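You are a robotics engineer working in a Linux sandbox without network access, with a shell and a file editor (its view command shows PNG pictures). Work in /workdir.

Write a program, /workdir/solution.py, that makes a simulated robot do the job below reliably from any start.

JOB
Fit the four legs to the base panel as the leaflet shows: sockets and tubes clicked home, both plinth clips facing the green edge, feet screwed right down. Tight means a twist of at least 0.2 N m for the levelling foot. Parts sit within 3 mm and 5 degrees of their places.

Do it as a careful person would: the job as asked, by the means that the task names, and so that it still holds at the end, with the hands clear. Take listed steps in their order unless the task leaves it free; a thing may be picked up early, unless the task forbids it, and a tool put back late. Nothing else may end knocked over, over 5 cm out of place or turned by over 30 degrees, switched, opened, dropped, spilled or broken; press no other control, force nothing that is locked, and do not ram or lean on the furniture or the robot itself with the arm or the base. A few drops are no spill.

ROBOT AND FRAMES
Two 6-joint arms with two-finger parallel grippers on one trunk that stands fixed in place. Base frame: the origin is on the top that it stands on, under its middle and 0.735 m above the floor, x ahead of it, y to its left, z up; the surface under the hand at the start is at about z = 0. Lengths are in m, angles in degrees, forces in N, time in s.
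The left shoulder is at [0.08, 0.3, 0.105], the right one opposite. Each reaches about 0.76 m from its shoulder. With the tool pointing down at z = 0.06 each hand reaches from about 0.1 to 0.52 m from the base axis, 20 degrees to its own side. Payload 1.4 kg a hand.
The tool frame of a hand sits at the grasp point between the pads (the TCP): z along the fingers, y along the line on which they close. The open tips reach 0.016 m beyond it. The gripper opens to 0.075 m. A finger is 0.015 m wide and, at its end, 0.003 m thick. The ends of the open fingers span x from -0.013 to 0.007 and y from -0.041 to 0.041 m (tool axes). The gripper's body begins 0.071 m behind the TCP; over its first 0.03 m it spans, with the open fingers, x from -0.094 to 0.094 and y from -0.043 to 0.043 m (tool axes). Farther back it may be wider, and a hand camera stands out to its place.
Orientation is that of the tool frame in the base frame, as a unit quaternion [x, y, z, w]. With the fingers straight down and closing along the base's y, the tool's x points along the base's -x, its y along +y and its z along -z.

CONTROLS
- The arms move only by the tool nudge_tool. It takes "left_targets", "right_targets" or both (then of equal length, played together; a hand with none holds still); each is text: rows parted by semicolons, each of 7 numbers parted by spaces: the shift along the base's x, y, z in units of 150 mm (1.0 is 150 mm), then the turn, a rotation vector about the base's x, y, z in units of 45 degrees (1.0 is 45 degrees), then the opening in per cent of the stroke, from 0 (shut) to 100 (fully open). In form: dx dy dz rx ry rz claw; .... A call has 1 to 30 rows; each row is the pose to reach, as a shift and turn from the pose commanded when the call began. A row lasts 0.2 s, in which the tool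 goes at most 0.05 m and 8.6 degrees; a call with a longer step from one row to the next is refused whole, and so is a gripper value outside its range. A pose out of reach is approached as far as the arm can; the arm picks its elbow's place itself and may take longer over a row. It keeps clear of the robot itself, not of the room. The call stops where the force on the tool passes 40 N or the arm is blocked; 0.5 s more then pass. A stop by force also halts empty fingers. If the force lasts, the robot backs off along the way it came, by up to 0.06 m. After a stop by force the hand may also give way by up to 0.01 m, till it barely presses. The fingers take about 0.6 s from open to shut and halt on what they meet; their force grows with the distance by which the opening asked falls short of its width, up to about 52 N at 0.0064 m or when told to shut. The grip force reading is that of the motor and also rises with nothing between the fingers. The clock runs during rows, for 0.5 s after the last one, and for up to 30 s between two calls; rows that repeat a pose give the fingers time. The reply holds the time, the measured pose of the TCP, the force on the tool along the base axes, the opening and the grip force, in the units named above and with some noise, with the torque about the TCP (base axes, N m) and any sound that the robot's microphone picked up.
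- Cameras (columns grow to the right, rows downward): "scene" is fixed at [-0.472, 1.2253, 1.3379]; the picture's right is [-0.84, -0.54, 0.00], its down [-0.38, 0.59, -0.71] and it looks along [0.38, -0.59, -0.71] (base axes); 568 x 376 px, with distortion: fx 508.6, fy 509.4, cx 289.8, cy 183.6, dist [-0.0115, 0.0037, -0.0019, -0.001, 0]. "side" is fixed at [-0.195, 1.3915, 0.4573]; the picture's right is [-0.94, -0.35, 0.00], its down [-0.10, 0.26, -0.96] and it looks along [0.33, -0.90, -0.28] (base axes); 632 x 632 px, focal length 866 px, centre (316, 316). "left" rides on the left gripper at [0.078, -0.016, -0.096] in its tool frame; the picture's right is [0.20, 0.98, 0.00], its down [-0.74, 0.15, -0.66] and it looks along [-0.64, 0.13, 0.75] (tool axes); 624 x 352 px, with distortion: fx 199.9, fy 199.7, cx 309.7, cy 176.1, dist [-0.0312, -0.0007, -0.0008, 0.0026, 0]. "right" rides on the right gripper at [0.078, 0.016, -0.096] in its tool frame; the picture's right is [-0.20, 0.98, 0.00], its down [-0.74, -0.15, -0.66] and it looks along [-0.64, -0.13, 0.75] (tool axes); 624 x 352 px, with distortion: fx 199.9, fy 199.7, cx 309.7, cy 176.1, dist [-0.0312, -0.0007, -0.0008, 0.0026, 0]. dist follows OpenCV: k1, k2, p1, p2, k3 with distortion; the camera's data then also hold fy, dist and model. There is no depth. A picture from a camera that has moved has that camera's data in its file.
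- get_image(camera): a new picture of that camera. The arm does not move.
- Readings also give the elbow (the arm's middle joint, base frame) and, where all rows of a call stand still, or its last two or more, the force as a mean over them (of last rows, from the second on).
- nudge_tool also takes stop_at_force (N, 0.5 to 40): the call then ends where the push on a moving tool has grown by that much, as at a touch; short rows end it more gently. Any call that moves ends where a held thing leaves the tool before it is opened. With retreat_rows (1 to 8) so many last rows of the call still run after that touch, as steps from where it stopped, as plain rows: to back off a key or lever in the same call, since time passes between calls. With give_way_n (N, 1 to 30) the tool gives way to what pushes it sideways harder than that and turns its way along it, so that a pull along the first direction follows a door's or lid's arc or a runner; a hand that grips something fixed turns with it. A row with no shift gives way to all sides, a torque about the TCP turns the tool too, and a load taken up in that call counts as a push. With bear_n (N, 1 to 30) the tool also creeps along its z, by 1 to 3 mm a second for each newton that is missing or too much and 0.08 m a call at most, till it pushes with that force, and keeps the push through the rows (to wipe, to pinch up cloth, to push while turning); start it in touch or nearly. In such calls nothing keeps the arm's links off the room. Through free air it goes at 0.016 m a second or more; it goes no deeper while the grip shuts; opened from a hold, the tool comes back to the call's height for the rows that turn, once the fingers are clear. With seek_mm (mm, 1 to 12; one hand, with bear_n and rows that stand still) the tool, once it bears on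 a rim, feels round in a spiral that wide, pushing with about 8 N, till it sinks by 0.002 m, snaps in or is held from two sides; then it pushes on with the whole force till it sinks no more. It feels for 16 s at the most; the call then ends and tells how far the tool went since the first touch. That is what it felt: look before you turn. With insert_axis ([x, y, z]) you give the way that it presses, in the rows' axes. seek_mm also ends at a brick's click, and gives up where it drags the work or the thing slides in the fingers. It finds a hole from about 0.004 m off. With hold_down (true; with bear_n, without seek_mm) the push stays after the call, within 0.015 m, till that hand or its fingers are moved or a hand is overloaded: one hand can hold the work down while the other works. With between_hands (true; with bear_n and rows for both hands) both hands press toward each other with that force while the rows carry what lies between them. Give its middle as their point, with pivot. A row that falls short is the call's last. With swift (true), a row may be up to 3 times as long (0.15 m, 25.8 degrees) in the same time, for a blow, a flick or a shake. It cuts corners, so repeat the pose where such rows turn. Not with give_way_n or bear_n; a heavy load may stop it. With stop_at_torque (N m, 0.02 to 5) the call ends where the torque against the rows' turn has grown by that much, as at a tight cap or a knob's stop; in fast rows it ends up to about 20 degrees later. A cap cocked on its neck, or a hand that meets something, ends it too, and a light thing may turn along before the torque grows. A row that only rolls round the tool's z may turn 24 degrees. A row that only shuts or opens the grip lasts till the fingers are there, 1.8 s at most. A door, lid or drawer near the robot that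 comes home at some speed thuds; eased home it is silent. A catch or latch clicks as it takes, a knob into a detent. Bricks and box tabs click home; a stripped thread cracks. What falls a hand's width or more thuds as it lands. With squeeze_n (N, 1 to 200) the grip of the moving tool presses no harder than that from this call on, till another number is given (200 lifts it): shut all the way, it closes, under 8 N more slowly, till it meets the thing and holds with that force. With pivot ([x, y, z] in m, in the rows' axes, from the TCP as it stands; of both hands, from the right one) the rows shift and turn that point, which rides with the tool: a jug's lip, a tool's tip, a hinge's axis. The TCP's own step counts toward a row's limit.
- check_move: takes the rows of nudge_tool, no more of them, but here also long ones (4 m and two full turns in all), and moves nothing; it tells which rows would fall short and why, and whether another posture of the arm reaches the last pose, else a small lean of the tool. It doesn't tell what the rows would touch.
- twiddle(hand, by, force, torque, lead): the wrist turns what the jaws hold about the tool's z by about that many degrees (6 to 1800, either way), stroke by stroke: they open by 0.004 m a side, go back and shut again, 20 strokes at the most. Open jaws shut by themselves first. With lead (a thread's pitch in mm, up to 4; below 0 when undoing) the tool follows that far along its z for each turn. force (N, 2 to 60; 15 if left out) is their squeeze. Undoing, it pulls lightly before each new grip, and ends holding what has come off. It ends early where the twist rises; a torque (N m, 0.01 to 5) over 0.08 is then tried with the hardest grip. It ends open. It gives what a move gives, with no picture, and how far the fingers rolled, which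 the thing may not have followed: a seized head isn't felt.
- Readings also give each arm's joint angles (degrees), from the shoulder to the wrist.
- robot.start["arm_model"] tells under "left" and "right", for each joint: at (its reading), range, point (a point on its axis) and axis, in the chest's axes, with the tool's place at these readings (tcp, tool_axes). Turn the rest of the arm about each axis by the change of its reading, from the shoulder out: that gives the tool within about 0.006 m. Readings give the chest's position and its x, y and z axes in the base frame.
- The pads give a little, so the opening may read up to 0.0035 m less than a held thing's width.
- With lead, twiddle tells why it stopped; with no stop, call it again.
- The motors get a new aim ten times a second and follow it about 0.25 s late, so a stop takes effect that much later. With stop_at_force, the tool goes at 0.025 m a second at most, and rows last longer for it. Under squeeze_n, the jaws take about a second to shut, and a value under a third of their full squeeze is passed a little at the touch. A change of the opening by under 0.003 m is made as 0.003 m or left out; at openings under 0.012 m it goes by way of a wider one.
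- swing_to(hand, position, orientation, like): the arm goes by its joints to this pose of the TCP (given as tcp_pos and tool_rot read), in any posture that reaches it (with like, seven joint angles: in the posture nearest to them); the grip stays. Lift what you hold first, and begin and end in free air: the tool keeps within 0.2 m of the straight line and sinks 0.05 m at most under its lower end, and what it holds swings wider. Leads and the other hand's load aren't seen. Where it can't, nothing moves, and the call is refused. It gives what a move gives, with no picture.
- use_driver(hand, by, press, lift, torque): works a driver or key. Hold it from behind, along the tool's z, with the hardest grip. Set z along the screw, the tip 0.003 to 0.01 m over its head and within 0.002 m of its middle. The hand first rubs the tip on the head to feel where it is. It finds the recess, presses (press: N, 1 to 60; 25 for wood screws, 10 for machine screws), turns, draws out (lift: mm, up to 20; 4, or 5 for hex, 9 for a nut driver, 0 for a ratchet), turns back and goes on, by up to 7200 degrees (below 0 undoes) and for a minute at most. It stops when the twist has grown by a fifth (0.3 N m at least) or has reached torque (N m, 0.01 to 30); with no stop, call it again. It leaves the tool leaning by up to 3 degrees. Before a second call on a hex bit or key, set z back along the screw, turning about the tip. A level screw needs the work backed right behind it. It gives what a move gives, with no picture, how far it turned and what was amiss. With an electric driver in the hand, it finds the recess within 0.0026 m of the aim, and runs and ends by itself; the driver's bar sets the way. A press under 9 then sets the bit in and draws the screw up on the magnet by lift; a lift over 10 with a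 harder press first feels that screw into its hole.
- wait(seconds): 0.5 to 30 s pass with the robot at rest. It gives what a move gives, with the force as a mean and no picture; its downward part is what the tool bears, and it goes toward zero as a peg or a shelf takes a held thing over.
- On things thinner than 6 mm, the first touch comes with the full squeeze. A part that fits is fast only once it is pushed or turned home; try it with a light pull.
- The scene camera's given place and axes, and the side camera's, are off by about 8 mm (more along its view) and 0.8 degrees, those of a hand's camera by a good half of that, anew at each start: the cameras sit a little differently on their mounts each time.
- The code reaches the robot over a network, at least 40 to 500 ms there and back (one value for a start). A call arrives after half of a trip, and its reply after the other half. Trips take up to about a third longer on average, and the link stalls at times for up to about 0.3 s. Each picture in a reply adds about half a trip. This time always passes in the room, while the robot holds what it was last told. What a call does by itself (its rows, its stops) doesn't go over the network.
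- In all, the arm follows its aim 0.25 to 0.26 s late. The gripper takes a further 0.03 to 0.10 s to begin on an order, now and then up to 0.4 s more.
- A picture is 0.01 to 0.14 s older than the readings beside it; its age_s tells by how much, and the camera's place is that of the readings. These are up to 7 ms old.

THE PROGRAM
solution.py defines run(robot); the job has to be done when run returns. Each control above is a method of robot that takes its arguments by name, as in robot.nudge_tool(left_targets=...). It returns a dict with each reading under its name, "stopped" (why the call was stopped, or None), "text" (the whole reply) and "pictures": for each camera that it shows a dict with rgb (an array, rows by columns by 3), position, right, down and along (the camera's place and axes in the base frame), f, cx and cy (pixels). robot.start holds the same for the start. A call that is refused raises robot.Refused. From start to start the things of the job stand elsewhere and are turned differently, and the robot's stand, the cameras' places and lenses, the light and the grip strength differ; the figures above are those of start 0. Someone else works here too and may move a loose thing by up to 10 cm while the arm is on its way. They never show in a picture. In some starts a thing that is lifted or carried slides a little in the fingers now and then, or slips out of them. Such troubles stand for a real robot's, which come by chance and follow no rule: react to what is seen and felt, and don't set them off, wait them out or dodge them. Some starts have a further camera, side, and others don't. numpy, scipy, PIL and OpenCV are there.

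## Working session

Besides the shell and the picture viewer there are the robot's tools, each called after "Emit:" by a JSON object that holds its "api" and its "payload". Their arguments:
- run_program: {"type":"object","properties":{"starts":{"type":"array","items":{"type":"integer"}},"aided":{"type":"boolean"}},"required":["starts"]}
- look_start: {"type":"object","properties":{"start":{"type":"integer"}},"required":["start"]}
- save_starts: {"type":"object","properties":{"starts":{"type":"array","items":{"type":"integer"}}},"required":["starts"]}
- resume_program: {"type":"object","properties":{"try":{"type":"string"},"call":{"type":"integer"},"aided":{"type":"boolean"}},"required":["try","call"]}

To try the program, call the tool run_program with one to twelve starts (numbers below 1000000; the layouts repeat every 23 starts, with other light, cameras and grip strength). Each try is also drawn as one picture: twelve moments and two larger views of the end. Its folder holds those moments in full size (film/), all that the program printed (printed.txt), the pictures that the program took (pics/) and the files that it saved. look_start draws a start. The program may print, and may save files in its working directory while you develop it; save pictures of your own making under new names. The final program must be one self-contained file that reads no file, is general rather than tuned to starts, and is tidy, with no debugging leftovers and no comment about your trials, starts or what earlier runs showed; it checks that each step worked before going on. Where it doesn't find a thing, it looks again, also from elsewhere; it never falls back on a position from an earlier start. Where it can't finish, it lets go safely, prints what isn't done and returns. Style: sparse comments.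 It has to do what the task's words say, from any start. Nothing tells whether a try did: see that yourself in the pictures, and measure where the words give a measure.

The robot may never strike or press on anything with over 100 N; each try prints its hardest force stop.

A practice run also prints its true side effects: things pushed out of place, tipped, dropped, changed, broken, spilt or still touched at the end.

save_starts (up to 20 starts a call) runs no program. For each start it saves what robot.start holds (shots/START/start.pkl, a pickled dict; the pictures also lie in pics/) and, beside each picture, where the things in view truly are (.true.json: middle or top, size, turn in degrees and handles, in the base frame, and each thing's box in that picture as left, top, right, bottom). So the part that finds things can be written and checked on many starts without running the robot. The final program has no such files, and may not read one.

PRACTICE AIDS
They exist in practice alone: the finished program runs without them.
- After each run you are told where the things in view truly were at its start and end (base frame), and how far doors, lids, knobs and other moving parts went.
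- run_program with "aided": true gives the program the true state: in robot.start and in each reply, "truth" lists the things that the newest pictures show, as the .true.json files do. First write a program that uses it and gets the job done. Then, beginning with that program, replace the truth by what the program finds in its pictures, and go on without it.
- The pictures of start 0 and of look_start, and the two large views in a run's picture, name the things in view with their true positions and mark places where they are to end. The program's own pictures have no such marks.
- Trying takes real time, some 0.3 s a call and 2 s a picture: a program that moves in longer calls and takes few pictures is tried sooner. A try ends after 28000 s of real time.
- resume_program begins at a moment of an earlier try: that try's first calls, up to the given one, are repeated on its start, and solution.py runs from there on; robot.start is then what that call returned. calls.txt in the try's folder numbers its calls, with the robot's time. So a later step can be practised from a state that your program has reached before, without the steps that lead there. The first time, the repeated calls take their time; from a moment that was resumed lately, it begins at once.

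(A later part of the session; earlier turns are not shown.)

Emit:
{"api": "run_program", "payload": {"starts": [68,48,49,53,59,62,63,65,66,67,60,47], "aided": true}}

```text
start 68: the program ran to its end; ended at 2194 s after 1377 calls; force stops 0; side effects: none; picture: runs/024_start68/film.png
truly, at the start (base frame, m): plinth clip middle [0.525, 0.4, 0.009], turned -89.0 degrees; plinth clip middle [0.558, -0.257, 0.009], turned -39.0 degrees; leg socket middle [0.144, 0.332, 0.022], turned -81.0 degrees; leg tube middle [0.265, 0.397, 0.017], turned -56.0 degrees; levelling foot middle [0.469, 0.308, 0.021], turned 101.0 degrees; leg socket middle [0.114, 0.015, 0.022], turned -99.0 degrees; leg tube middle [0.187, -0.241, 0.017], turned -114.0 degrees; levelling foot middle [0.408, -0.239, 0.021], turned -113.0 degrees; leg socket middle [0.274, 0.255, 0.028], turned -112.0 degrees; leg tube middle [0.394, 0.374, 0.017], turned 171.0 degrees; levelling foot middle [0.177, 0.457, 0.021], turned 157.0 degrees; leg socket middle [0.438, -0.133, 0.022], turned -87.0 degrees; leg tube middle [0.287, -0.291, 0.017], turned -127.0 degrees; levelling foot middle [0.462, -0.346, 0.021], turned -53.0 degrees; socket block middle [0.231, 0.272, 0.009], turned -112.0 degrees; socket block middle [0.336, -0.142, 0.009], turned -87.0 degrees
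truly, at the end (base frame, m): plinth clip middle [0.268, 0.15, 0.059], turned -90.0 degrees; plinth clip middle [0.267, -0.019, 0.059], turned -90.0 degrees; leg socket middle [0.275, 0.151, 0.028], turned -87.0 degrees; leg tube middle [0.455, 0.15, 0.077], turned 66.0 degrees; levelling foot middle [0.455, 0.15, 0.122], turned 96.0 degrees; leg socket middle [0.274, -0.019, 0.028], turned -107.0 degrees; leg tube middle [0.454, -0.02, 0.077], turned -151.0 degrees; levelling foot middle [0.454, -0.02, 0.122], turned -135.0 degrees; leg socket middle [0.455, 0.15, 0.028], turned -155.0 degrees; leg tube middle [0.274, 0.151, 0.077], turned 82.0 degrees; levelling foot middle [0.274, 0.151, 0.122], turned 168.0 degrees; leg socket middle [0.454, -0.02, 0.028], turned -74.0 degrees; leg tube middle [0.274, -0.019, 0.077], turned -62.0 degrees; levelling foot middle [0.274, -0.019, 0.122], turned 55.0 degrees; long green tile middle [0.14, 0.654, 0.009], turned 0.0 degrees; grid yoke middle [0.235, -0.475, 0.022], turned -90.0 degrees
All four legs are fitted.

start 48: the program ran to its end; ended at 2241 s after 1394 calls; force stops 0; side effects: none; picture: runs/024_start48/film.png
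truly, at the start (base frame, m): plinth clip middle [0.411, 0.32, 0.009], turned 180.0 degrees; plinth clip middle [0.451, -0.159, 0.009], turned -134.0 degrees; leg socket middle [0.101, 0.655, 0.022], turned -150.0 degrees; leg tube middle [0.247, 0.506, 0.017], turned -81.0 degrees; levelling foot middle [0.417, 0.542, 0.021], turned -34.0 degrees; leg socket middle [0.227, -0.071, 0.028], turned -99.0 degrees; leg tube middle [0.084, -0.113, 0.017], turned 32.0 degrees; levelling foot middle [0.492, -0.282, 0.021], turned 171.0 degrees; leg socket middle [0.344, 0.352, 0.022], turned -75.0 degrees; leg tube middle [0.329, 0.525, 0.017], turned -46.0 degrees; levelling foot middle [0.537, 0.547, 0.021], turned 10.0 degrees; leg socket middle [0.377, -0.078, 0.022], turned 95.0 degrees; leg tube middle [0.173, -0.238, 0.017], turned 44.0 degrees; levelling foot middle [0.334, -0.218, 0.021], turned 31.0 degrees; face plate middle [0.39, -0.425, 0.022], turned -90.0 degrees; socket block middle [0.242, 0.307, 0.009], turned -84.0 degrees
truly, at the end (base frame, m): plinth clip middle [0.218, 0.2, 0.059], turned -90.0 degrees; plinth clip middle [0.218, 0.031, 0.059], turned -90.0 degrees; leg socket middle [0.225, 0.2, 0.028], turned 117.0 degrees; leg tube middle [0.405, 0.2, 0.077], turned -2.0 degrees; levelling foot middle [0.224, 0.201, 0.122], turned -62.0 degrees; leg socket middle [0.404, 0.03, 0.028], turned -145.0 degrees; leg tube middle [0.404, 0.03, 0.077], turned -133.0 degrees; levelling foot middle [0.224, 0.03, 0.122], turned -82.0 degrees; leg socket middle [0.405, 0.2, 0.028], turned 104.0 degrees; leg tube middle [0.224, 0.03, 0.077], turned 70.0 degrees; levelling foot middle [0.405, 0.2, 0.122], turned -69.0 degrees; leg socket middle [0.224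, 0.03, 0.028], turned 100.0 degrees; leg tube middle [0.224, 0.2, 0.077], turned -43.0 degrees; levelling foot middle [0.404, 0.03, 0.122], turned 32.0 degrees; grid yoke middle [0.185, -0.425, 0.022], turned -90.0 degrees; long green tile middle [0.09, 0.704, 0.009], turned 0.0 degrees
All four legs are fitted.

start 49: the program ran to its end; ended at 2473 s after 1292 calls; force stops 0; side effects: none; picture: runs/024_start49/film.png
truly, at the start (base frame, m): plinth clip middle [0.389, 0.453, 0.009], turned -23.0 degrees; plinth clip middle [0.529, -0.314, 0.009], turned 160.0 degrees; leg socket middle [0.141, 0.195, 0.022], turned 0.0 degrees; leg tube middle [0.218, 0.447, 0.017], turned -133.0 degrees; levelling foot middle [0.556, 0.361, 0.021], turned -87.0 degrees; leg socket middle [0.128, -0.126, 0.022], turned -27.0 degrees; leg tube middle [0.23, -0.34, 0.017], turned -93.0 degrees; levelling foot middle [0.459, -0.194, 0.021], turned 78.0 degrees; leg socket middle [0.412, 0.276, 0.028], turned -94.0 degrees; leg tube middle [0.352, 0.367, 0.017], turned 3.0 degrees; levelling foot middle [0.665, 0.381, 0.021], turned 33.0 degrees; leg socket middle [0.334, -0.21, 0.022], turned -101.0 degrees; leg tube middle [0.418, -0.301, 0.017], turned -92.0 degrees; levelling foot middle [0.542, -0.217, 0.021], turned 96.0 degrees; square cream tile middle [0.249, 0.654, 0.009], turned 0.0 degrees; long green tile middle [0.14, 0.654, 0.009], turned 0.0 degrees
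truly, at the end (base frame, m): plinth clip middle [0.268, 0.151, 0.059], turned -91.0 degrees; leg socket middle [0.275, 0.151, 0.028], turned -19.0 degrees; leg tube middle [0.275, 0.151, 0.077], turned -166.0 degrees; levelling foot middle [0.274, 0.151, 0.122], turned -75.0 degrees; leg socket middle [0.274, -0.019, 0.028], turned 148.0 degrees; leg tube middle [0.454, -0.02, 0.077], turned 176.0 degrees; levelling foot middle [0.274, -0.019, 0.122], turned -179.0 degrees; leg socket middle [0.455, 0.15, 0.028], turned 176.0 degrees; leg tube middle [0.455, 0.15, 0.077], turned 5.0 degrees; levelling foot middle [0.455, 0.15, 0.122], turned -4.0 degrees; leg socket middle [0.454, -0.02, 0.028], turned 151.0 degrees; leg tube middle [0.274, -0.019, 0.077], turned 180.0 degrees; levelling foot middle [0.454, -0.02, 0.122], turned 89.0 degrees; long green tile middle [0.14, 0.654, 0.009], turned 0.0 degrees; grid yoke middle [0.235, -0.475, 0.022], turned -90.0 degrees; long green tile middle [0.14, 0.723, 0.009], turned 0.0 degrees
All four legs are fitted.

start 53: the program ran to its end; ended at 1331 s after 839 calls; force stops 0; side effects: none; picture: runs/024_start53/film.png
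truly, at the start (base frame, m): plinth clip middle [0.444, 0.449, 0.009], turned -167.0 degrees; plinth clip middle [0.533, -0.313, 0.009], turned 99.0 degrees; leg socket middle [0.24, 0.253, 0.028], turned -83.0 degrees; leg tube middle [0.213, 0.376, 0.054], turned -62.0 degrees; levelling foot middle [0.415, 0.251, 0.021], turned -91.0 degrees; leg socket middle [0.183, -0.137, 0.022], turned -102.0 degrees; leg tube middle [0.284, -0.341, 0.017], turned 143.0 degrees; levelling foot middle [0.512, -0.155, 0.021], turned -135.0 degrees; leg socket middle [0.331, 0.264, 0.028], turned -83.0 degrees; leg tube middle [0.331, 0.461, 0.017], turned 150.0 degrees; levelling foot middle [0.131, 0.391, 0.021], turned 49.0 degrees; leg socket middle [0.334, -0.145, 0.028], turned -84.0 degrees; leg tube middle [0.26, -0.244, 0.017], turned -15.0 degrees; levelling foot middle [0.422, -0.207, 0.021], turned -84.0 degrees; socket block middle [0.285, 0.258, 0.009], turned -83.0 degrees; socket block middle [0.289, -0.149, 0.009], turned -84.0 degrees
truly, at the end (base frame, m): plinth clip middle [0.444, 0.449, 0.009], turned -167.0 degrees; plinth clip middle [0.533, -0.313, 0.009], turned 99.0 degrees; leg socket middle [0.454, 0.15, 0.028], turned -102.0 degrees; leg tube middle [0.454, 0.15, 0.077], turned -151.0 degrees; levelling foot middle [0.415, 0.251, 0.021], turned -91.0 degrees; leg socket middle [0.454, -0.02, 0.028], turned 153.0 degrees; leg tube middle [0.455, -0.02, 0.077], turned 152.0 degrees; levelling foot middle [0.512, -0.155, 0.021], turned -135.0 degrees; leg socket middle [0.274, 0.15, 0.028], turned -100.0 degrees; leg tube middle [0.516, 0.77, 0.017], turned 72.0 degrees; levelling foot middle [0.131, 0.391, 0.021], turned 49.0 degrees;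 leg socket middle [0.274, -0.02, 0.028], turned -59.0 degrees; leg tube middle [0.274, -0.02, 0.077], turned 49.0 degrees; levelling foot middle [0.422, -0.207, 0.021], turned -84.0 degrees; long green tile middle [0.14, 0.654, 0.009], turned 0.0 degrees; grid yoke middle [0.235, -0.475, 0.022], turned -90.0 degrees
Stopped: gave up on the front left tube
Not done: the front left tube, the front right clip, the front left clip, the front right foot, the front left foot, the back right foot, the back left foot

start 59: the program ran to its end; ended at 2460 s after 1551 calls; force stops 0; side effects: none; picture: runs/024_start59/film.png
truly, at the start (base frame, m): plinth clip middle [0.558, 0.436, 0.009], turned -87.0 degrees; plinth clip middle [0.531, -0.238, 0.009], turned 20.0 degrees; leg socket middle [0.151, 0.234, 0.022], turned -111.0 degrees; leg tube middle [0.274, 0.364, 0.017], turned 15.0 degrees; levelling foot middle [0.152, 0.369, 0.021], turned -1.0 degrees; leg socket middle [0.134, -0.14, 0.022], turned -44.0 degrees; leg tube middle [0.219, -0.334, 0.017], turned 17.0 degrees; levelling foot middle [0.363, -0.348, 0.021], turned -87.0 degrees; leg socket middle [0.462, 0.323, 0.022], turned -69.0 degrees; leg tube middle [0.345, 0.481, 0.017], turned 99.0 degrees; levelling foot middle [0.464, 0.481, 0.021], turned -65.0 degrees; leg socket middle [0.351, -0.134, 0.028], turned -95.0 degrees; leg tube middle [0.291, -0.251, 0.017], turned -179.0 degrees; levelling foot middle [0.47, -0.146, 0.021], turned 109.0 degrees; long green tile middle [0.14, 0.654, 0.009], turned 0.0 degrees; square cream tile middle [0.249, 0.654, 0.009], turned 0.0 degrees
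truly, at the end (base frame, m): plinth clip middle [0.268, 0.15, 0.059], turned -91.0 degrees; plinth clip middle [0.268, -0.02, 0.059], turned -91.0 degrees; leg socket middle [0.275, 0.15, 0.028], turned -169.0 degrees; leg tube middle [0.275, 0.15, 0.077], turned -161.0 degrees; levelling foot middle [0.275, 0.15, 0.122], turned 110.0 degrees; leg socket middle [0.275, -0.02, 0.028], turned -38.0 degrees; leg tube middle [0.275, -0.02, 0.077], turned -67.0 degrees; levelling foot middle [0.455, -0.02, 0.122], turned -124.0 degrees; leg socket middle [0.455, 0.149, 0.028], turned -170.0 degrees; leg tube middle [0.455, 0.149, 0.077], turned 9.0 degrees; levelling foot middle [0.455, 0.149, 0.122], turned -160.0 degrees; leg socket middle [0.455, -0.021, 0.028], turned -161.0 degrees; leg tube middle [0.455, -0.021, 0.077], turned 38.0 degrees; levelling foot middle [0.275, -0.02, 0.122], turned -174.0 degrees; long green tile middle [0.14, 0.654, 0.009], turned 0.0 degrees; grid yoke middle [0.235, -0.475, 0.022], turned -90.0 degrees
All four legs are fitted.

start 62: the program ran to its end; ended at 2203 s after 1365 calls; force stops 0; side effects: none; picture: runs/024_start62/film.png
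truly, at the start (base frame, m): plinth clip middle [0.458, 0.427, 0.009], turned -112.0 degrees; plinth clip middle [0.514, -0.161, 0.009], turned -113.0 degrees; leg socket middle [0.206, 0.391, 0.028], turned -87.0 degrees; leg tube middle [0.247, 0.509, 0.017], turned 162.0 degrees; levelling foot middle [0.117, 0.472, 0.021], turned 109.0 degrees; leg socket middle [0.114, -0.005, 0.022], turned -4.0 degrees; leg tube middle [0.09, -0.115, 0.017], turned -178.0 degrees; levelling foot middle [0.63, -0.147, 0.021], turned -172.0 degrees; leg socket middle [0.298, 0.397, 0.028], turned -87.0 degrees; leg tube middle [0.415, 0.566, 0.017], turned -50.0 degrees; levelling foot middle [0.598, 0.54, 0.021], turned 91.0 degrees; leg socket middle [0.424, -0.03, 0.028], turned -79.0 degrees; leg tube middle [0.243, -0.192, 0.017], turned 81.0 degrees; levelling foot middle [0.415, -0.18, 0.021], turned -39.0 degrees; face plate middle [0.44, -0.375, 0.022], turned -90.0 degrees; plate rest middle [0.36, -0.375, 0.009], turned -90.0 degrees
truly, at the end (base frame, m): plinth clip middle [0.268, 0.25, 0.059], turned -91.0 degrees; plinth clip middle [0.268, 0.08, 0.059], turned -89.0 degrees; leg socket middle [0.455, 0.25, 0.028], turned 89.0 degrees; leg tube middle [0.275, 0.08, 0.077], turned -159.0 degrees; levelling foot middle [0.455, 0.25, 0.122], turned -60.0 degrees; leg socket middle [0.275, 0.25, 0.028], turned -44.0 degrees; leg tube middle [0.455, 0.08, 0.077], turned 119.0 degrees; levelling foot middle [0.455, 0.08, 0.122], turned -171.0 degrees; leg socket middle [0.455, 0.08, 0.028], turned 179.0 degrees; leg tube middle [0.275, 0.25, 0.077], turned -150.0 degrees; levelling foot middle [0.275, 0.25, 0.122], turned 89.0 degrees; leg socket middle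 [0.275, 0.08, 0.028], turned -48.0 degrees; leg tube middle [0.455, 0.25, 0.077], turned -23.0 degrees; levelling foot middle [0.275, 0.08, 0.122], turned 66.0 degrees; grid yoke middle [0.235, -0.375, 0.022], turned -90.0 degrees; socket block middle [0.25, 0.394, 0.009], turned -87.0 degrees
All four legs are fitted.

start 63: the program ran to its end; ended at 2195 s after 1380 calls; force stops 0; side effects: none; picture: runs/024_start63/film.png
truly, at the start (base frame, m): plinth clip middle [0.504, 0.438, 0.009], turned -9.0 degrees; plinth clip middle [0.578, -0.219, 0.009], turned 165.0 degrees; leg socket middle [0.172, 0.296, 0.022], turned 119.0 degrees; leg tube middle [0.147, 0.445, 0.017], turned -161.0 degrees; levelling foot middle [0.472, 0.296, 0.021], turned 130.0 degrees; leg socket middle [0.115, -0.151, 0.022], turned -69.0 degrees; leg tube middle [0.181, -0.238, 0.017], turned -9.0 degrees; levelling foot middle [0.165, -0.027, 0.021], turned 113.0 degrees; leg socket middle [0.356, 0.287, 0.028], turned -90.0 degrees; leg tube middle [0.357, 0.448, 0.017], turned -131.0 degrees; levelling foot middle [0.631, 0.39, 0.021], turned 55.0 degrees; leg socket middle [0.353, -0.138, 0.028], turned -92.0 degrees; leg tube middle [0.378, -0.288, 0.017], turned -152.0 degrees; levelling foot middle [0.562, -0.324, 0.021], turned -38.0 degrees; socket block middle [0.31, 0.287, 0.009], turned -90.0 degrees; face plate middle [0.44, -0.475, 0.022], turned -90.0 degrees
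truly, at the end (base frame, m): plinth clip middle [0.268, -0.019, 0.059], turned -89.0 degrees; plinth clip middle [0.268, 0.15, 0.059], turned -91.0 degrees; leg socket middle [0.275, 0.151, 0.028], turned 29.0 degrees; leg tube middle [0.275, 0.151, 0.077], turned -163.0 degrees; levelling foot middle [0.274, -0.019, 0.122], turned 114.0 degrees; leg socket middle [0.274, -0.019, 0.028], turned -39.0 degrees; leg tube middle [0.274, -0.019, 0.077], turned -60.0 degrees; levelling foot middle [0.275, 0.151, 0.122], turned -148.0 degrees; leg socket middle [0.455, 0.15, 0.028], turned -177.0 degrees; leg tube middle [0.455, 0.15, 0.077], turned 134.0 degrees; levelling foot middle [0.455, 0.15, 0.122], turned -14.0 degrees; leg socket middle [0.454, -0.02, 0.028], turned 166.0 degrees; leg tube middle [0.455, -0.02, 0.077], turned -116.0 degrees; levelling foot middle [0.455, -0.02, 0.122], turned -53.0 degrees; long green tile middle [0.14, 0.654, 0.009], turned 0.0 degrees; grid yoke middle [0.235, -0.475, 0.022], turned -90.0 degrees
All four legs are fitted.

start 65: the program ran to its end; ended at 2462 s after 1553 calls; force stops 0; side effects: none; picture: runs/024_start65/film.png
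truly, at the start (base frame, m): plinth clip middle [0.454, 0.536, 0.009], turned -130.0 degrees; plinth clip middle [0.55, -0.245, 0.009], turned 125.0 degrees; leg socket middle [0.184, 0.357, 0.028], turned -77.0 degrees; leg tube middle [0.235, 0.453, 0.054], turned -89.0 degrees; levelling foot middle [0.301, 0.592, 0.021], turned -57.0 degrees; leg socket middle [0.293, -0.023, 0.028], turned -105.0 degrees; leg tube middle [0.185, -0.137, 0.017], turned -72.0 degrees; levelling foot middle [0.506, -0.112, 0.021], turned 16.0 degrees; leg socket middle [0.4, 0.37, 0.022], turned 39.0 degrees; leg tube middle [0.439, 0.471, 0.017], turned -8.0 degrees; levelling foot middle [0.596, 0.482, 0.021], turned -118.0 degrees; leg socket middle [0.382, -0.046, 0.028], turned -105.0 degrees; leg tube middle [0.295, -0.184, 0.054], turned -53.0 degrees; levelling foot middle [0.421, -0.244, 0.021], turned -74.0 degrees; face plate middle [0.44, -0.375, 0.022], turned -90.0 degrees; plate rest middle [0.36, -0.375, 0.009], turned -90.0 degrees
truly, at the end (base frame, m): plinth clip middle [0.268, 0.25, 0.059], turned -90.0 degrees; plinth clip middle [0.267, 0.08, 0.059], turned -91.0 degrees; leg socket middle [0.275, 0.25, 0.028], turned -154.0 degrees; leg tube middle [0.274, 0.08, 0.077], turned -172.0 degrees; levelling foot middle [0.455, 0.25, 0.122], turned 178.0 degrees; leg socket middle [0.275, 0.08, 0.028], turned -82.0 degrees; leg tube middle [0.455, 0.08, 0.077], turned 45.0 degrees; levelling foot middle [0.274, 0.251, 0.122], turned 85.0 degrees; leg socket middle [0.455, 0.25, 0.028], turned -103.0 degrees; leg tube middle [0.274, 0.251, 0.077], turned -65.0 degrees; levelling foot middle [0.455, 0.08, 0.122], turned 125.0 degrees; leg socket middle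 [0.455, 0.08, 0.028], turned -156.0 degrees; leg tube middle [0.455, 0.25, 0.077], turned -66.0 degrees; levelling foot middle [0.274, 0.08, 0.122], turned 26.0 degrees; grid yoke middle [0.235, -0.375, 0.022], turned -90.0 degrees; socket block middle [0.228, 0.368, 0.009], turned -78.0 degrees
All four legs are fitted.

start 66: the program ran to its end; ended at 2111 s after 1302 calls; force stops 0; side effects: none; picture: runs/024_start66/film.png
truly, at the start (base frame, m): plinth clip middle [0.528, 0.53, 0.009], turned -14.0 degrees; plinth clip middle [0.51, -0.248, 0.009], turned -65.0 degrees; leg socket middle [0.133, 0.402, 0.022], turned -18.0 degrees; leg tube middle [0.18, 0.516, 0.017], turned -32.0 degrees; levelling foot middle [0.385, 0.485, 0.021], turned 166.0 degrees; leg socket middle [0.124, 0.055, 0.022], turned -112.0 degrees; leg tube middle [0.261, -0.15, 0.017], turned 138.0 degrees; levelling foot middle [0.61, -0.113, 0.021], turned 58.0 degrees; leg socket middle [0.444, 0.39, 0.028], turned -89.0 degrees; leg tube middle [0.282, 0.538, 0.017], turned 91.0 degrees; levelling foot middle [0.405, 0.606, 0.021], turned 161.0 degrees; leg socket middle [0.385, -0.026, 0.028], turned -91.0 degrees; leg tube middle [0.384, -0.176, 0.017], turned -52.0 degrees; levelling foot middle [0.286, -0.248, 0.021], turned -177.0 degrees; face plate middle [0.44, -0.375, 0.022], turned -90.0 degrees; plate rest middle [0.36, -0.375, 0.009], turned -90.0 degrees
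truly, at the end (base frame, m): plinth clip middle [0.268, 0.25, 0.059], turned -92.0 degrees; plinth clip middle [0.268, 0.081, 0.059], turned -90.0 degrees; leg socket middle [0.274, 0.08, 0.028], turned -97.0 degrees; leg tube middle [0.274, 0.08, 0.077], turned -161.0 degrees; levelling foot middle [0.275, 0.25, 0.122], turned 169.0 degrees; leg socket middle [0.275, 0.25, 0.028], turned -48.0 degrees; leg tube middle [0.455, 0.25, 0.077], turned -10.0 degrees; levelling foot middle [0.455, 0.08, 0.122], turned 21.0 degrees; leg socket middle [0.455, 0.25, 0.028], turned 136.0 degrees; leg tube middle [0.275, 0.25, 0.077], turned -154.0 degrees; levelling foot middle [0.455, 0.25, 0.122], turned 54.0 degrees; leg socket middle [0.454, 0.08, 0.028], turned 179.0 degrees; leg tube middle [0.455, 0.08, 0.077], turned -150.0 degrees; levelling foot middle [0.274, 0.08, 0.122], turned -96.0 degrees; grid yoke middle [0.235, -0.375, 0.022], turned -90.0 degrees; long green tile middle [0.14, 0.754, 0.009], turned 0.0 degrees
All four legs are fitted.

start 67: the program ran to its end; ended at 2133 s after 1388 calls; force stops 0; side effects: none; picture: runs/024_start67/film.png
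truly, at the start (base frame, m): plinth clip middle [0.374, 0.617, 0.009], turned -123.0 degrees; plinth clip middle [0.65, -0.194, 0.009], turned -74.0 degrees; leg socket middle [0.261, 0.366, 0.022], turned 140.0 degrees; leg tube middle [0.106, 0.501, 0.017], turned -4.0 degrees; levelling foot middle [0.16, 0.379, 0.021], turned 47.0 degrees; leg socket middle [0.167, -0.075, 0.022], turned -13.0 degrees; leg tube middle [0.155, -0.154, 0.017], turned -15.0 degrees; levelling foot middle [0.561, -0.127, 0.021], turned 98.0 degrees; leg socket middle [0.409, 0.384, 0.028], turned -82.0 degrees; leg tube middle [0.326, 0.513, 0.017], turned 34.0 degrees; levelling foot middle [0.467, 0.478, 0.021], turned -158.0 degrees; leg socket middle [0.315, -0.026, 0.028], turned -78.0 degrees; leg tube middle [0.303, -0.203, 0.017], turned -38.0 degrees; levelling foot middle [0.448, -0.117, 0.021], turned -167.0 degrees; face plate middle [0.44, -0.375, 0.022], turned -90.0 degrees; plate rest middle [0.36, -0.375, 0.009], turned -90.0 degrees
truly, at the end (base frame, m): plinth clip middle [0.268, 0.251, 0.059], turned -91.0 degrees; plinth clip middle [0.267, 0.08, 0.059], turned -90.0 degrees; leg socket middle [0.275, 0.251, 0.028], turned 115.0 degrees; leg tube middle [0.455, 0.25, 0.077], turned 115.0 degrees; levelling foot middle [0.274, 0.081, 0.122], turned -3.0 degrees; leg socket middle [0.454, 0.08, 0.028], turned 74.0 degrees; leg tube middle [0.274, 0.081, 0.077], turned -39.0 degrees; levelling foot middle [0.455, 0.08, 0.122], turned 40.0 degrees; leg socket middle [0.455, 0.25, 0.028], turned 127.0 degrees; leg tube middle [0.275, 0.251, 0.077], turned 112.0 degrees; levelling foot middle [0.455, 0.25, 0.122], turned 114.0 degrees; leg socket middle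 [0.274, 0.081, 0.028], turned -60.0 degrees; leg tube middle [0.455, 0.08, 0.077], turned 165.0 degrees; levelling foot middle [0.275, 0.251, 0.122], turned -101.0 degrees; grid yoke middle [0.235, -0.375, 0.022], turned -90.0 degrees; long green tile middle [0.14, 0.754, 0.009], turned 0.0 degrees
All four legs are fitted.

start 60: the program ran to its end; ended at 2443 s after 1394 calls; force stops 1, the hardest at 40 N; side effects: none; picture: runs/024_start60/film.png
truly, at the start (base frame, m): plinth clip middle [0.626, 0.276, 0.009], turned -170.0 degrees; plinth clip middle [0.603, -0.284, 0.009], turned 112.0 degrees; leg socket middle [0.222, 0.164, 0.028], turned -77.0 degrees; leg tube middle [0.412, 0.281, 0.017], turned 124.0 degrees; levelling foot middle [0.215, 0.305, 0.021], turned -115.0 degrees; leg socket middle [0.115, -0.122, 0.022], turned -1.0 degrees; leg tube middle [0.203, -0.408, 0.017], turned 106.0 degrees; levelling foot middle [0.66, -0.379, 0.021], turned 43.0 degrees; leg socket middle [0.311, 0.185, 0.028], turned -77.0 degrees; leg tube middle [0.388, 0.405, 0.017], turned 146.0 degrees; levelling foot middle [0.443, 0.163, 0.021], turned 72.0 degrees; leg socket middle [0.46, -0.293, 0.028], turned -101.0 degrees; leg tube middle [0.321, -0.411, 0.017], turned 129.0 degrees; levelling foot middle [0.509, -0.391, 0.021], turned 113.0 degrees; grid yoke middle [0.235, -0.575, 0.022], turned -90.0 degrees; grid yoke middle [0.313, -0.575, 0.022], turned -90.0 degrees
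truly, at the end (base frame, m): plinth clip middle [0.269, 0.051, 0.059], turned -92.0 degrees; plinth clip middle [0.268, -0.119, 0.059], turned -91.0 degrees; leg socket middle [0.454, -0.12, 0.028], turned 172.0 degrees; leg tube middle [0.275, 0.051, 0.077], turned 70.0 degrees; levelling foot middle [0.275, 0.051, 0.122], turned -155.0 degrees; leg socket middle [0.455, 0.05, 0.028], turned -2.0 degrees; leg tube middle [0.274, -0.119, 0.077], turned -44.0 degrees; levelling foot middle [0.455, -0.12, 0.122], turned 30.0 degrees; leg socket middle [0.275, 0.051, 0.028], turned -106.0 degrees; leg tube middle [0.455, 0.05, 0.077], turned 107.0 degrees; levelling foot middle [0.455, 0.05, 0.122], turned -31.0 degrees; leg socket middle [0.274, -0.119, 0.028], turned -53.0 degrees; leg tube middle [0.455, -0.12, 0.077], turned -162.0 degrees; levelling foot middle [0.274, -0.119, 0.122], turned -117.0 degrees; long green tile middle [0.14, 0.554, 0.009], turned 0.0 degrees; long green tile middle [0.14, 0.623, 0.009], turned 0.0 degrees
All four legs are fitted.

start 47: the program ran to its end; ended at 2165 s after 1311 calls; force stops 0; side effects: none; picture: runs/024_start47/film.png
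truly, at the start (base frame, m): plinth clip middle [0.394, 0.508, 0.009], turned 115.0 degrees; plinth clip middle [0.574, -0.153, 0.009], turned 131.0 degrees; leg socket middle [0.153, 0.336, 0.022], turned -83.0 degrees; leg tube middle [0.151, 0.47, 0.017], turned -66.0 degrees; levelling foot middle [0.481, 0.347, 0.021], turned -159.0 degrees; leg socket middle [0.086, 0.061, 0.022], turned 82.0 degrees; leg tube middle [0.168, -0.192, 0.017], turned -10.0 degrees; levelling foot middle [0.407, -0.252, 0.021], turned -100.0 degrees; leg socket middle [0.391, 0.391, 0.028], turned -90.0 degrees; leg tube middle [0.302, 0.499, 0.017], turned -66.0 degrees; levelling foot middle [0.619, 0.436, 0.021], turned 129.0 degrees; leg socket middle [0.282, -0.132, 0.022], turned 89.0 degrees; leg tube middle [0.395, -0.138, 0.017], turned -151.0 degrees; levelling foot middle [0.568, -0.238, 0.021], turned -97.0 degrees; face plate middle [0.44, -0.375, 0.022], turned -90.0 degrees; plate rest middle [0.36, -0.375, 0.009], turned -90.0 degrees
truly, at the end (base frame, m): plinth clip middle [0.268, 0.079, 0.059], turned -89.0 degrees; plinth clip middle [0.268, 0.25, 0.059], turned -90.0 degrees; leg socket middle [0.274, 0.25, 0.028], turned -149.0 degrees; leg tube middle [0.455, 0.25, 0.077], turned 37.0 degrees; levelling foot middle [0.274, 0.25, 0.122], turned -105.0 degrees; leg socket middle [0.454, 0.08, 0.028], turned -38.0 degrees; leg tube middle [0.274, 0.08, 0.077], turned -52.0 degrees; levelling foot middle [0.274, 0.08, 0.122], turned 25.0 degrees; leg socket middle [0.455, 0.25, 0.028], turned -174.0 degrees; leg tube middle [0.274, 0.25, 0.077], turned 109.0 degrees; levelling foot middle [0.455, 0.25, 0.122], turned 94.0 degrees; leg socket middle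 [0.274, 0.08, 0.028], turned 121.0 degrees; leg tube middle [0.455, 0.08, 0.077], turned 143.0 degrees; levelling foot middle [0.455, 0.08, 0.122], turned -160.0 degrees; grid yoke middle [0.235, -0.375, 0.022], turned -90.0 degrees; long green tile middle [0.14, 0.754, 0.009], turned 0.0 degrees
All four legs are fitted.
```

```bash
cd /workdir/runs; for d in 024_*; do echo == $d; grep -E "TROUBLE|shove|crash|leant|pop|thud|crack|gone" $d/notes.txt | cut -c1-170 | head -30; grep -E " tight " $d/notes.txt | sed -E 's/.*tight //' | awk '{printf "%s: %s %s | ", $1, $(NF-1), $NF} END {print ""}'; done
```

```text
== 024_start47
0: 0.4 0.41] | 1: 0.35 0.38] | 2: 0.31 0.31] | 3: 0.3 0.37] | 
== 024_start48
155 #103 TROUBLE the socket has moved
179 #117 TROUBLE the socket has moved
1178 #781 TROUBLE the foot has moved
0: 0.41 0.49] | 1: 0.38 0.37] | 2: 0.38 0.38] | 3: 0.4 0.37] | 
== 024_start49
718 #422 TROUBLE the left arm stopped in row 4 (left hand): the arm was blocked (hand on something outside); the commanded pose is now the measured one
0: 0.42 0.43] | 1: 0.36 0.36] | 2: 0.4 0.33] | 3: 0.41 0.4] | 
== 024_start53
500 #353 TROUBLE the left arm stopped in row 7 (left hand): the held thing left the tool; the commanded pose is now the measured one
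541 #383 gone tube [0.336 0.46 0.017] -0.01205
969 #658 TROUBLE the tube has moved
1019 #691 TROUBLE the tube has moved
1046 #705 TROUBLE the tube has moved
1098 #737 TROUBLE the tube has moved
1220 #816 TROUBLE no tube can be reached
1234 #818 TROUBLE no tube can be reached
1244 #820 TROUBLE no tube can be reached
1253 #822 TROUBLE no tube can be reached
1263 #824 TROUBLE no tube can be reached
1272 #826 TROUBLE no tube can be reached
1281 #828 TROUBLE no tube can be reached
1290 #830 TROUBLE no tube can be reached
1299 #832 TROUBLE no tube can be reached
1308 #834 TROUBLE no tube can be reached
1317 #836 TROUBLE no tube can be reached

== 024_start59
766 #563 TROUBLE the clip does not go in
2442 #1542 TROUBLE the left arm fell short
0: 0.44 0.38] | 1: 0.19 0.41] | 2: 0.37 0.31] | 3: 0.42 0.42] | 
== 024_start60
163 #101 TROUBLE the right arm stopped in row 5 (right hand): the force on the tool passed its limit at 40 N (the readings are from after the stop); the commanded pose is
263 #166 TROUBLE the right arm stopped in row 9 (right hand): the held thing left the tool; the commanded pose is now the measured one
309 #198 TROUBLE the socket has moved
2028 #1181 TROUBLE the left arm stopped in row 5 (left hand): the held thing left the tool; the commanded pose is now the measured one
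0: 0.33 0.34] | 1: 0.33 0.4] | 2: 0.37 0.36] | 3: 0.38 0.36] | 
== 024_start62
645 #462 TROUBLE the clip has moved
0: 0.41 0.4] | 1: 0.36 0.39] | 2: 0.3 0.3] | 3: 0.37 0.42] | 
== 024_start63
341 #247 TROUBLE the right arm stopped in row 5 (right hand): the held thing left the tool; the commanded pose is now the measured one
0: 0.4 0.41] | 1: 0.41 0.43] | 2: 0.42 0.33] | 3: 0.39 0.36] | 
== 024_start65
0: 0.4 0.48] | 1: 0.28 0.44] | 2: 0.34 0.33] | 3: 0.47 0.38] | 
== 024_start66
0: 0.36 0.34] | 1: 0.4 0.33] | 2: 0.3 0.35] | 3: 0.42 0.41] | 
== 024_start67
670 #486 TROUBLE the clip slipped out
0: 0.4 0.46] | 1: 0.43 0.43] | 2: 0.4 0.39] | 3: 0.39 0.43] | 
== 024_start68
274 #196 shove 6.462 right [0.14 0.28 0.037] [0.156 0.337 0.037]
302 #205 TROUBLE the right arm fell short
0: 0.48 0.47] | 1: 0.41 0.35] | 2: 0.38 0.34] | 3: 0.4 0.35] | 
```

```bash
cd /workdir/runs; awk '$1>470 && $1<1240' 024_start53/notes.txt | grep -E "TROUBLE|put down|shove|reach|found|deliver|gripped|in hand|gone|said|left |choose" | grep -v travel | cut -c1-190 | head -90
```

```text
494 #349 gripped 0.0294 [-2.5 -3.2 -0.1 -3.5 -0.2 -2.5]
497 #352 in hand 0.0294 [-0.1 -0.1 0.0 4.3 -0.3 7.2] True
497 #352 deliver 3 0.4433
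500 #353 said ['stopped in row 7 (left hand): the held thing left the tool; the commanded pose is now the measured one']
500 #353 TROUBLE the left arm stopped in row 7 (left hand): the held thing left the tool; the commanded pose is now the measured one
541 #383 gone tube [0.336 0.46 0.017] -0.01205
541 #383 found tube 0.8724 [0.225 0.394 0.017] [-0.097 0.995 0.0]
622 #432 choose [[18.0 3.1] [6.5 3.1] [7.9 2.4]]
622 #432 reach right tube [0.263 -0.247 0.017] tilt 115
647 #443 gripped 0.033 [0.579 0.405 0.243 0.332 0.32 -0.527]
651 #447 in hand 0.033 [-1.6 -0.1 -0.6 -0.7 -0.8 0.7] True
651 #447 deliver 3 1000
651 #447 put down 16.51 [0.369 0.062 0.035] [0.0 1.0 0.0]
658 #451 in hand 0.033 [-1.6 -0.2 -0.6 -1.8 -0.8 1.2] True
787 #538 found tube 0.5869 [0.386 0.214 0.017] [-1.0 -0.021 0.0]
787 #538 choose [[5.5 3.2 36.2] [5.4 3.1 35.5] [4.4 2.4 34.6]]
787 #538 reach left tube [0.226 0.394 0.017] tilt 60
816 #551 gripped 0.033 [-1.0 -0.7 1.3 -0.9 0.4 0.2]
820 #555 in hand 0.033 [1.4 0.2 -0.8 -0.1 0.0 -0.2] True
820 #555 deliver 3 4.433
828 #559 in hand 0.033 [1.4 0.2 -0.6 0.0 -0.3 -0.0] True
831 #562 in hand 0.033 [1.5 0.3 -0.6 0.6 -0.1 0.3] True
835 #566 in hand 0.033 [1.5 0.3 -0.7 0.8 0.1 0.5] True
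841 #572 in hand 0.033 [1.6 0.3 -0.8 1.3 0.2 0.8] True
864 #587 left True [0.6 0.1 2.0 -1.1 -0.5] -170
864 #587 reach left tube [0.459 0.147 0.078] tilt 15
880 #598 gripped 0.0294 [-0.8 -0.2 -1.9 0.0 1.1 -0.0]
887 #603 said ['heard: snap']
895 #609 left True [-0.314 -0.117 -0.262 0.807 0.013] 159.7
895 #609 choose [[4.6 35.5] [4.3 34.6]]
895 #609 reach left tube [0.367 0.059 0.035] tilt -55
909 #619 gripped 0.0326 [0.2 3.1 0.5 0.2 -0.8 -0.0]
913 #623 in hand 0.0326 [-1.2 -0.0 -1.5 -0.2 -0.2 -0.1] True
913 #623 deliver 0 3.202
922 #627 in hand 0.0326 [-1.0 0.1 -1.0 1.0 0.2 -0.9] True
924 #630 in hand 0.0326 [-1.0 0.1 -0.9 0.9 0.2 -0.9] True
934 #639 in hand 0.0326 [-0.973 0.101 -0.849 0.795 0.36 -0.861] True
948 #647 said ['heard: snap']
957 #653 left True [0.169 0.018 -0.066 -0.352 -0.282] -119.8
957 #653 choose [[34.6]]
957 #653 reach left tube [0.387 0.21 0.017] tilt -45
969 #658 TROUBLE the tube has moved
986 #671 found socket 0.8411 [0.425 0.25 0.022] [-0.295 -0.355 0.887]
986 #671 found socket 0.7541 [0.513 0.124 0.04] [-0.347 0.305 0.887]
1006 #686 found socket 0.6885 [0.417 0.251 0.022] [0.041 -0.46 0.887]
1006 #686 found tube 0.5722 [0.383 0.211 0.017] [1.0 0.0 0.0]
1006 #686 found socket 0.6469 [0.487 0.157 0.04] [0.363 -0.285 0.887]
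1006 #686 choose [[48.0]]
1006 #686 reach left tube [0.383 0.211 0.017] tilt 115
1019 #691 TROUBLE the tube has moved
1032 #701 found tube 0.5995 [0.381 0.211 0.017] [1.0 -0.024 0.0]
1032 #701 found tube 0.5602 [0.478 0.132 0.035] [-0.936 0.352 0.0]
1032 #701 choose [[48.0]]
1032 #701 reach left tube [0.381 0.211 0.017] tilt 115
1046 #705 TROUBLE the tube has moved
1089 #733 found tube 0.9614 [0.477 -0.038 0.035] [-0.812 0.584 0.0]
1089 #733 found tube 0.7703 [0.537 0.141 0.072] [0.0 0.0 1.0]
1089 #733 found tube 0.6136 [0.396 0.212 0.017] [1.0 -0.023 0.0]
1089 #733 found socket 0.6626 [0.285 0.147 0.04] [-0.462 -0.003 0.887]
1089 #733 choose [[2.1]]
1089 #733 reach left tube [0.537 0.141 0.072] tilt 45
1098 #737 TROUBLE the tube has moved
1136 #765 found tube 0.8208 [0.477 -0.045 0.035] [-0.764 0.646 0.0]
1136 #765 found socket 0.7761 [0.28 0.149 0.04] [0.0 0.0 1.0]
1136 #765 found socket 0.6886 [0.406 0.242 0.022] [-0.42 -0.193 0.887]
1220 #816 found socket 0.7956 [0.519 -0.152 0.022] [0.0 0.0 1.0]
1220 #816 found tube 0.5618 [0.393 0.213 0.017] [1.0 -0.022 0.0]
1220 #816 choose [[1048.0]]
1220 #816 TROUBLE no tube can be reached
1234 #818 choose [[1048.0]]
1234 #818 TROUBLE no tube can be reached
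```

View /workdir/runs/024_start53/film.png

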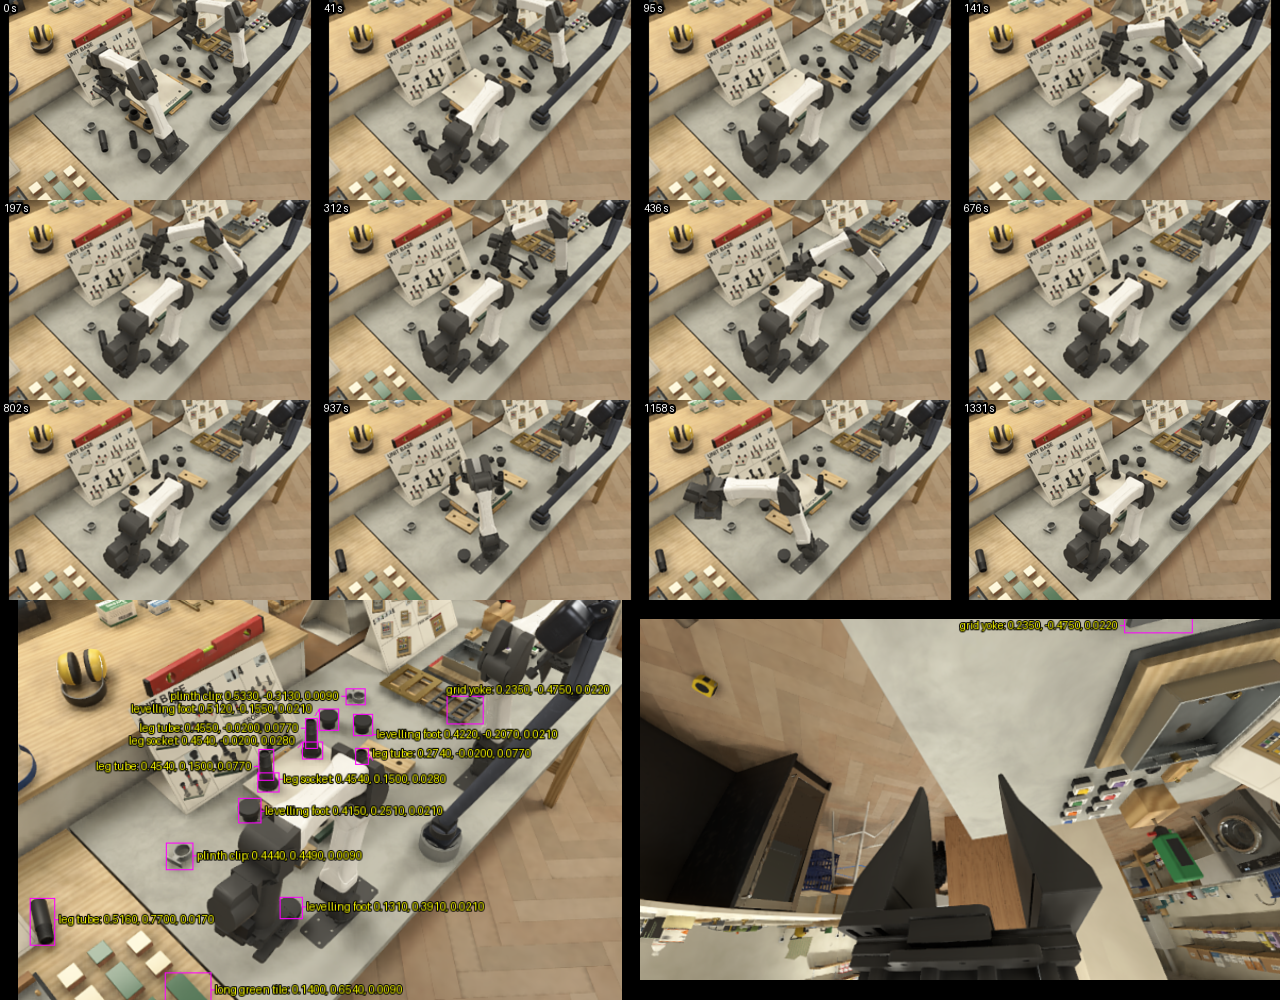

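```bash
cd /workdir/runs; f() { echo "== $1"; awk -v a=$2 -v b=$3 '$1>=a && $1<=b' 024_start$1/notes.txt | grep -v -E "${4:-zzz}" | cut -c1-210; }; f 49 690 760 "align"; f 60 140 185 zzz; f 68 270 330 "align"; f 59 2425 2460 align
```

```text
== 49
694 #407 fits v092 p105/1.00/1.2 s17/1.00/0.9 t61/0.87/0.8 s36/0.97/0.7 t51/0.80/0.5 t44/0.86/0.6 s41/0.85/0.7 c133/0.80/1.9 t54/0.83/0.2
694 #407 in hand 0.0328 [-1.2 0.1 -2.3 1.3 -0.6 -0.6] True
699 #412 fits v093 p106/0.99/1.4 s23/1.00/0.4 t60/0.90/0.8 s31/0.97/0.6 t52/0.77/0.6 t46/0.85/0.5 s41/0.85/0.5 c134/0.82/1.0 t55/0.84/0.2
699 #412 in hand 0.0328 [-1.2 0.1 -2.3 1.2 -0.7 -0.6] True
699 #412 hover [-0.0 1.7 32.6 0.6 -1.7]
703 #414 sunk [-0.1 -0.0 24.3 0.4 0.7] [0.68 1.0 0.35]
705 #415 tried [-0.8 1.3 19.5 0.5 -0.1] [0.01 0.41 0.99]
707 #416 push 3 [-0.5 2.1 4.0 0.2 -0.1] [-0.6 1.8 7.5] 0.0328
709 #417 push 12 [0.6 2.8 0.6 -0.3 -1.2] [0.5 3.5 16.7] 0.0328
711 #418 push 17 [0.9 3.3 -0.4 -0.5 -1.6] [1.0 3.8 22.6] 0.0328
713 #419 push 22 [1.2 3.1 -2.3 -0.8 -1.6] [3.0 5.6 25.9] 0.0328
715 #420 push 27 [2.1 3.2 -3.9 -1.2 -1.6] [2.5 5.4 31.2] 0.0328
717 #421 push 32 [2.7 2.5 -5.8 -1.7 -1.8] [4.3 5.0 34.8] 0.0328
718 #422 said ['stopped in row 4 (left hand): the arm was blocked (hand on something outside); the commanded pose is now the measured one']
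718 #422 TROUBLE the left arm stopped in row 4 (left hand): the arm was blocked (hand on something outside); the commanded pose is now the measured one
726 #428 fits v094 p135/1.00/2.6 s50/1.00/1.1 t58/0.91/0.5 s33/0.97/0.4 t47/0.81/0.9 s41/1.00/0.4 t41/0.68/0.4 s39/0.97/0.4 c133/0.75/1.4 t66/0.94/1.4
726 #428 left True [-1.8 0.2 1.2 1.5 -0.2] 20.33
726 #428 truth [0.273 0.151 0.077] ([0.274, 0.151, 0.078], -164.0, 1)
729 #430 reach left tube [0.273 0.151 0.077] tilt 15
730 #431 travel left [-34.6 -7.6 100.0 73.2 8.4 32.3] 2
738 #435 fits v095 p191/1.00/2.9 s48/1.00/0.8 t47/0.64/3.4 s42/1.00/0.7 s28/1.00/0.9 s15/1.00/0.4! t62/0.95/2.0
744 #439 fits v096 p165/1.00/1.5 s66/1.00/0.5 t54/0.78/1.4 s49/0.94/0.9 s18/1.00/0.5 t87/0.91/2.2
747 #441 gripped 0.0296 [-2.2 0.5 -0.4 0.0 -0.9 0.1]
749 #442 push 3 [-0.18 -0.597 0.151 -0.084 -0.174] [0.4 -0.1 2.5] 0.0296
750 #443 push 12 [0.6 -1.0 -0.9 -0.2 -0.1] [0.6 -0.2 11.4] 0.0296
752 #444 push 17 [0.9 -1.1 -1.3 -0.3 0.1] [0.0 0.2 14.7] 0.0296
754 #445 said ['heard: snap']
754 #445 push 22 [0.8 -1.1 -2.8 -0.4 0.1] [-0.6 0.1 19.0] 0.0296
760 #450 fits v097 p190/1.00/0.8 s49/1.00/0.6 t46/0.72/1.5 s43/1.00/0.4 s35/1.00/0.6 s16/1.00/0.4 t62/0.95/1.1
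760 #450 left True [-0.238 0.27 -0.119 0.148 -0.418] 110.4
760 #450 truth [0.274 0.152 0.076] ([0.274, 0.15, 0.077], -165.0, 0)
760 #450 checkpoint 
760 #450 choose [[1.4 0.7] [4.4 3.4]]
760 #450 reach right clip [0.53 -0.319 0.009] tilt 15
760 #450 travel left [95.0 -15.0 100.0 80.0 0.0 0.0] 1
== 60
142 #84 fits v032 p114/1.00/1.2 s59/1.00/0.3 c132/0.78/1.7 f41/0.93/1.2 s74/0.92/0.9
142 #84 in hand 0.0419 [-1.1 0.2 -2.4 -0.0 0.1 1.1] True
145 #87 fits v033 p105/1.00/1.4 s51/1.00/0.8 c132/0.75/0.5 f41/1.00/0.9 s74/0.95/0.4
145 #87 in hand 0.0419 [-0.9 0.2 -2.4 0.0 0.1 1.3] True
145 #87   align [7.0 3.4 -0.6 -0.1 -0.8 0.1] [0.365 0.803 0.205 -0.537 -0.471 -0.719]
146 #88   align [-0.651 -0.167 -0.04 -0.534 -0.251 0.448] [0.1 1.2 0.2 -0.6 -0.3 0.8]
148 #91 fits v034 p106/0.99/0.9 s48/1.00/0.8 c132/0.75/0.7 f41/1.00/0.8 s74/0.93/0.3
148 #91 in hand 0.0419 [-0.9 0.1 -2.3 -0.1 0.2 1.2] True
148 #91   align [-1.1 0.0 0.2 -0.6 -0.2 0.5] [0.1 1.2 0.1 -0.4 -0.3 0.6]
150 #92   align [-0.993 0.404 0.182 -0.583 -0.197 0.467] [0.123 0.484 0.094 -0.301 -0.257 -0.572]
151 #94 fits v035 p105/0.99/0.6 s47/1.00/1.0 c132/0.75/0.6 f41/1.00/0.4 s76/0.92/0.3
151 #94 in hand 0.0419 [-0.9 0.1 -2.3 -0.1 0.2 1.2] True
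151 #94   align [-0.873 -0.062 0.323 -0.645 -0.228 0.461] [0.111 0.477 0.088 -0.302 -0.253 -0.573]
151 #94 hover [-1.4 -0.7 17.0 -0.1 0.9]
154 #96 sunk [-0.4 0.0 9.6 -0.9 0.5] [-1.3 -0.4 1.7]
156 #97 tried [0.2 0.6 4.1 -0.4 0.5] [1.1 0.9 9.3]
158 #98 push 3 [0.1 0.5 4.4 -0.1 0.6] [-0.2 -0.3 6.0] 0.0419
160 #99 push 12 [1.0 0.8 3.4 -0.3 0.4] [0.2 -0.3 14.6] 0.0419
161 #100 push 17 [1.5 0.9 2.2 -0.4 0.3] [0.1 -0.1 19.6] 0.0419
163 #101 said ['heard: snap', 'stopped in row 5 (right hand): the force on the tool passed its limit at 40 N (the readings are from after the stop); the commanded pose is now the measured one']
163 #101 TROUBLE the right arm stopped in row 5 (right hand): the force on the tool passed its limit at 40 N (the readings are from after the stop); the commanded pose is now the measured one
171 #108 fits v036 p126/1.00/1.4 s72/1.00/0.7 c135/0.85/0.5 f39/1.00/0.5 s97/0.96/1.2
171 #108 left True [-0.202 0.034 0.091 -0.172 0.323] -151
171 #108 truth [0.468 -0.118 0.028] ([0.455, -0.12, 0.028], -116.0, 1)
171 #108 checkpoint 
171 #108 choose [[0.3 7.3 0.3] [0.1 0.1 0.8] [0.1 0.1 0.0]]
171 #108 reach left socket [0.126 -0.122 0.022] tilt 20
174 #109 travel right [-95.0 -15.0 100.0 80.0 -0.0 -0.0] 1
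180 #111 travel left [-81.7 22.7 83.3 54.7 0.4 -0.5] 1
== 68
274 #196 fits v052 p131/1.00/1.6 s16/1.00/0.3 s61/0.98/0.7 t71/0.92/0.6 t20/0.95/0.5 f20/0.95/1.3 s88/1.00/1.1
274 #196 left True [-0.311 0.156 -0.015 -0.136 -0.08] 130.9
274 #196 truth [0.279 -0.022 0.028] ([0.275, -0.02, 0.028], -108.0, 1)
274 #196 checkpoint 
274 #196 choose [[1048.0]]
274 #196 shove 6.462 right [0.14 0.28 0.037] [0.156 0.337 0.037]
274 #196 travel left [95.0 -15.0 100.0 80.0 0.0 0.0] 1
288 #198 travel right [72.9 39.4 72.8 31.4 -17.1 83.8] 1
299 #203 fits v053 f65/1.00/0.8 t73/0.99/1.1 t25/0.84/1.0 s74/0.77/0.4
302 #205 TROUBLE the right arm fell short
309 #210 travel right [-95.0 -15.0 100.0 80.0 -0.0 -0.0] 1
318 #212 travel left [78.7 -20.5 111.8 78.1 28.4 -55.1] 1
323 #216 fits v054
323 #216 travel left [34.7 -24.1 118.9 82.6 32.1 -34.6] 1
328 #220 fits v055 p112/1.00/2.4
328 #220 travel left [-8.2 -20.4 123.3 82.0 -28.1 73.5] 3
== 59
2427 #1535 stroke 60 28 0 [4.9 -2.8 7.0 -0.0 1.8 -3.9] [-2.5 -0.4 25.9] [-0.14 -0.08 0.42] 0.057
2430 #1537 tight 3 [0.0 0.1 0.07 0.42 0.42]
2431 #1538 checkpoint 
2431 #1538 travel left [-70.6 44.9 55.6 77.6 1.5 9.4] 2
2437 #1541 fits v300 p62/1.00/0.8 f38/0.79/1.6 t30/0.77/1.0 s33/1.00/0.1
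2437 #1541 fits v301 c80/0.68/2.8
2437 #1541 plate 0 True 10.07 -14.05 -0.585 [-1.3 0.1 -0.2 0.9 -0.1]
2437 #1541 truth [0.276 -0.023 0.059] ([0.268, -0.02, 0.059], -91.0, 0)
2437 #1541 travel left [-58.6 -5.8 114.7 46.9 2.7 7.9] 3
2442 #1542 TROUBLE the left arm fell short
2445 #1545 travel left [-65.9 -8.9 126.1 59.0 3.8 44.5] 1
2451 #1549 fits v302 p88/0.91/2.0 f24/0.38/2.9! t26/0.81/0.4 s53/1.00/0.7 s20/1.00/0.3
2451 #1549 fits v303 c84/0.71/3.2
2451 #1549 plate 1 True 11.23 -16.42 0.08935 [-0.8 0.2 -0.5 1.1 0.4]
2451 #1549 truth [0.276 0.147 0.059] ([0.268, 0.15, 0.059], -91.0, 0)
2451 #1549 travel left [95.0 -15.0 100.0 80.0 0.0 0.0] 2
2460 #1551 end 
```

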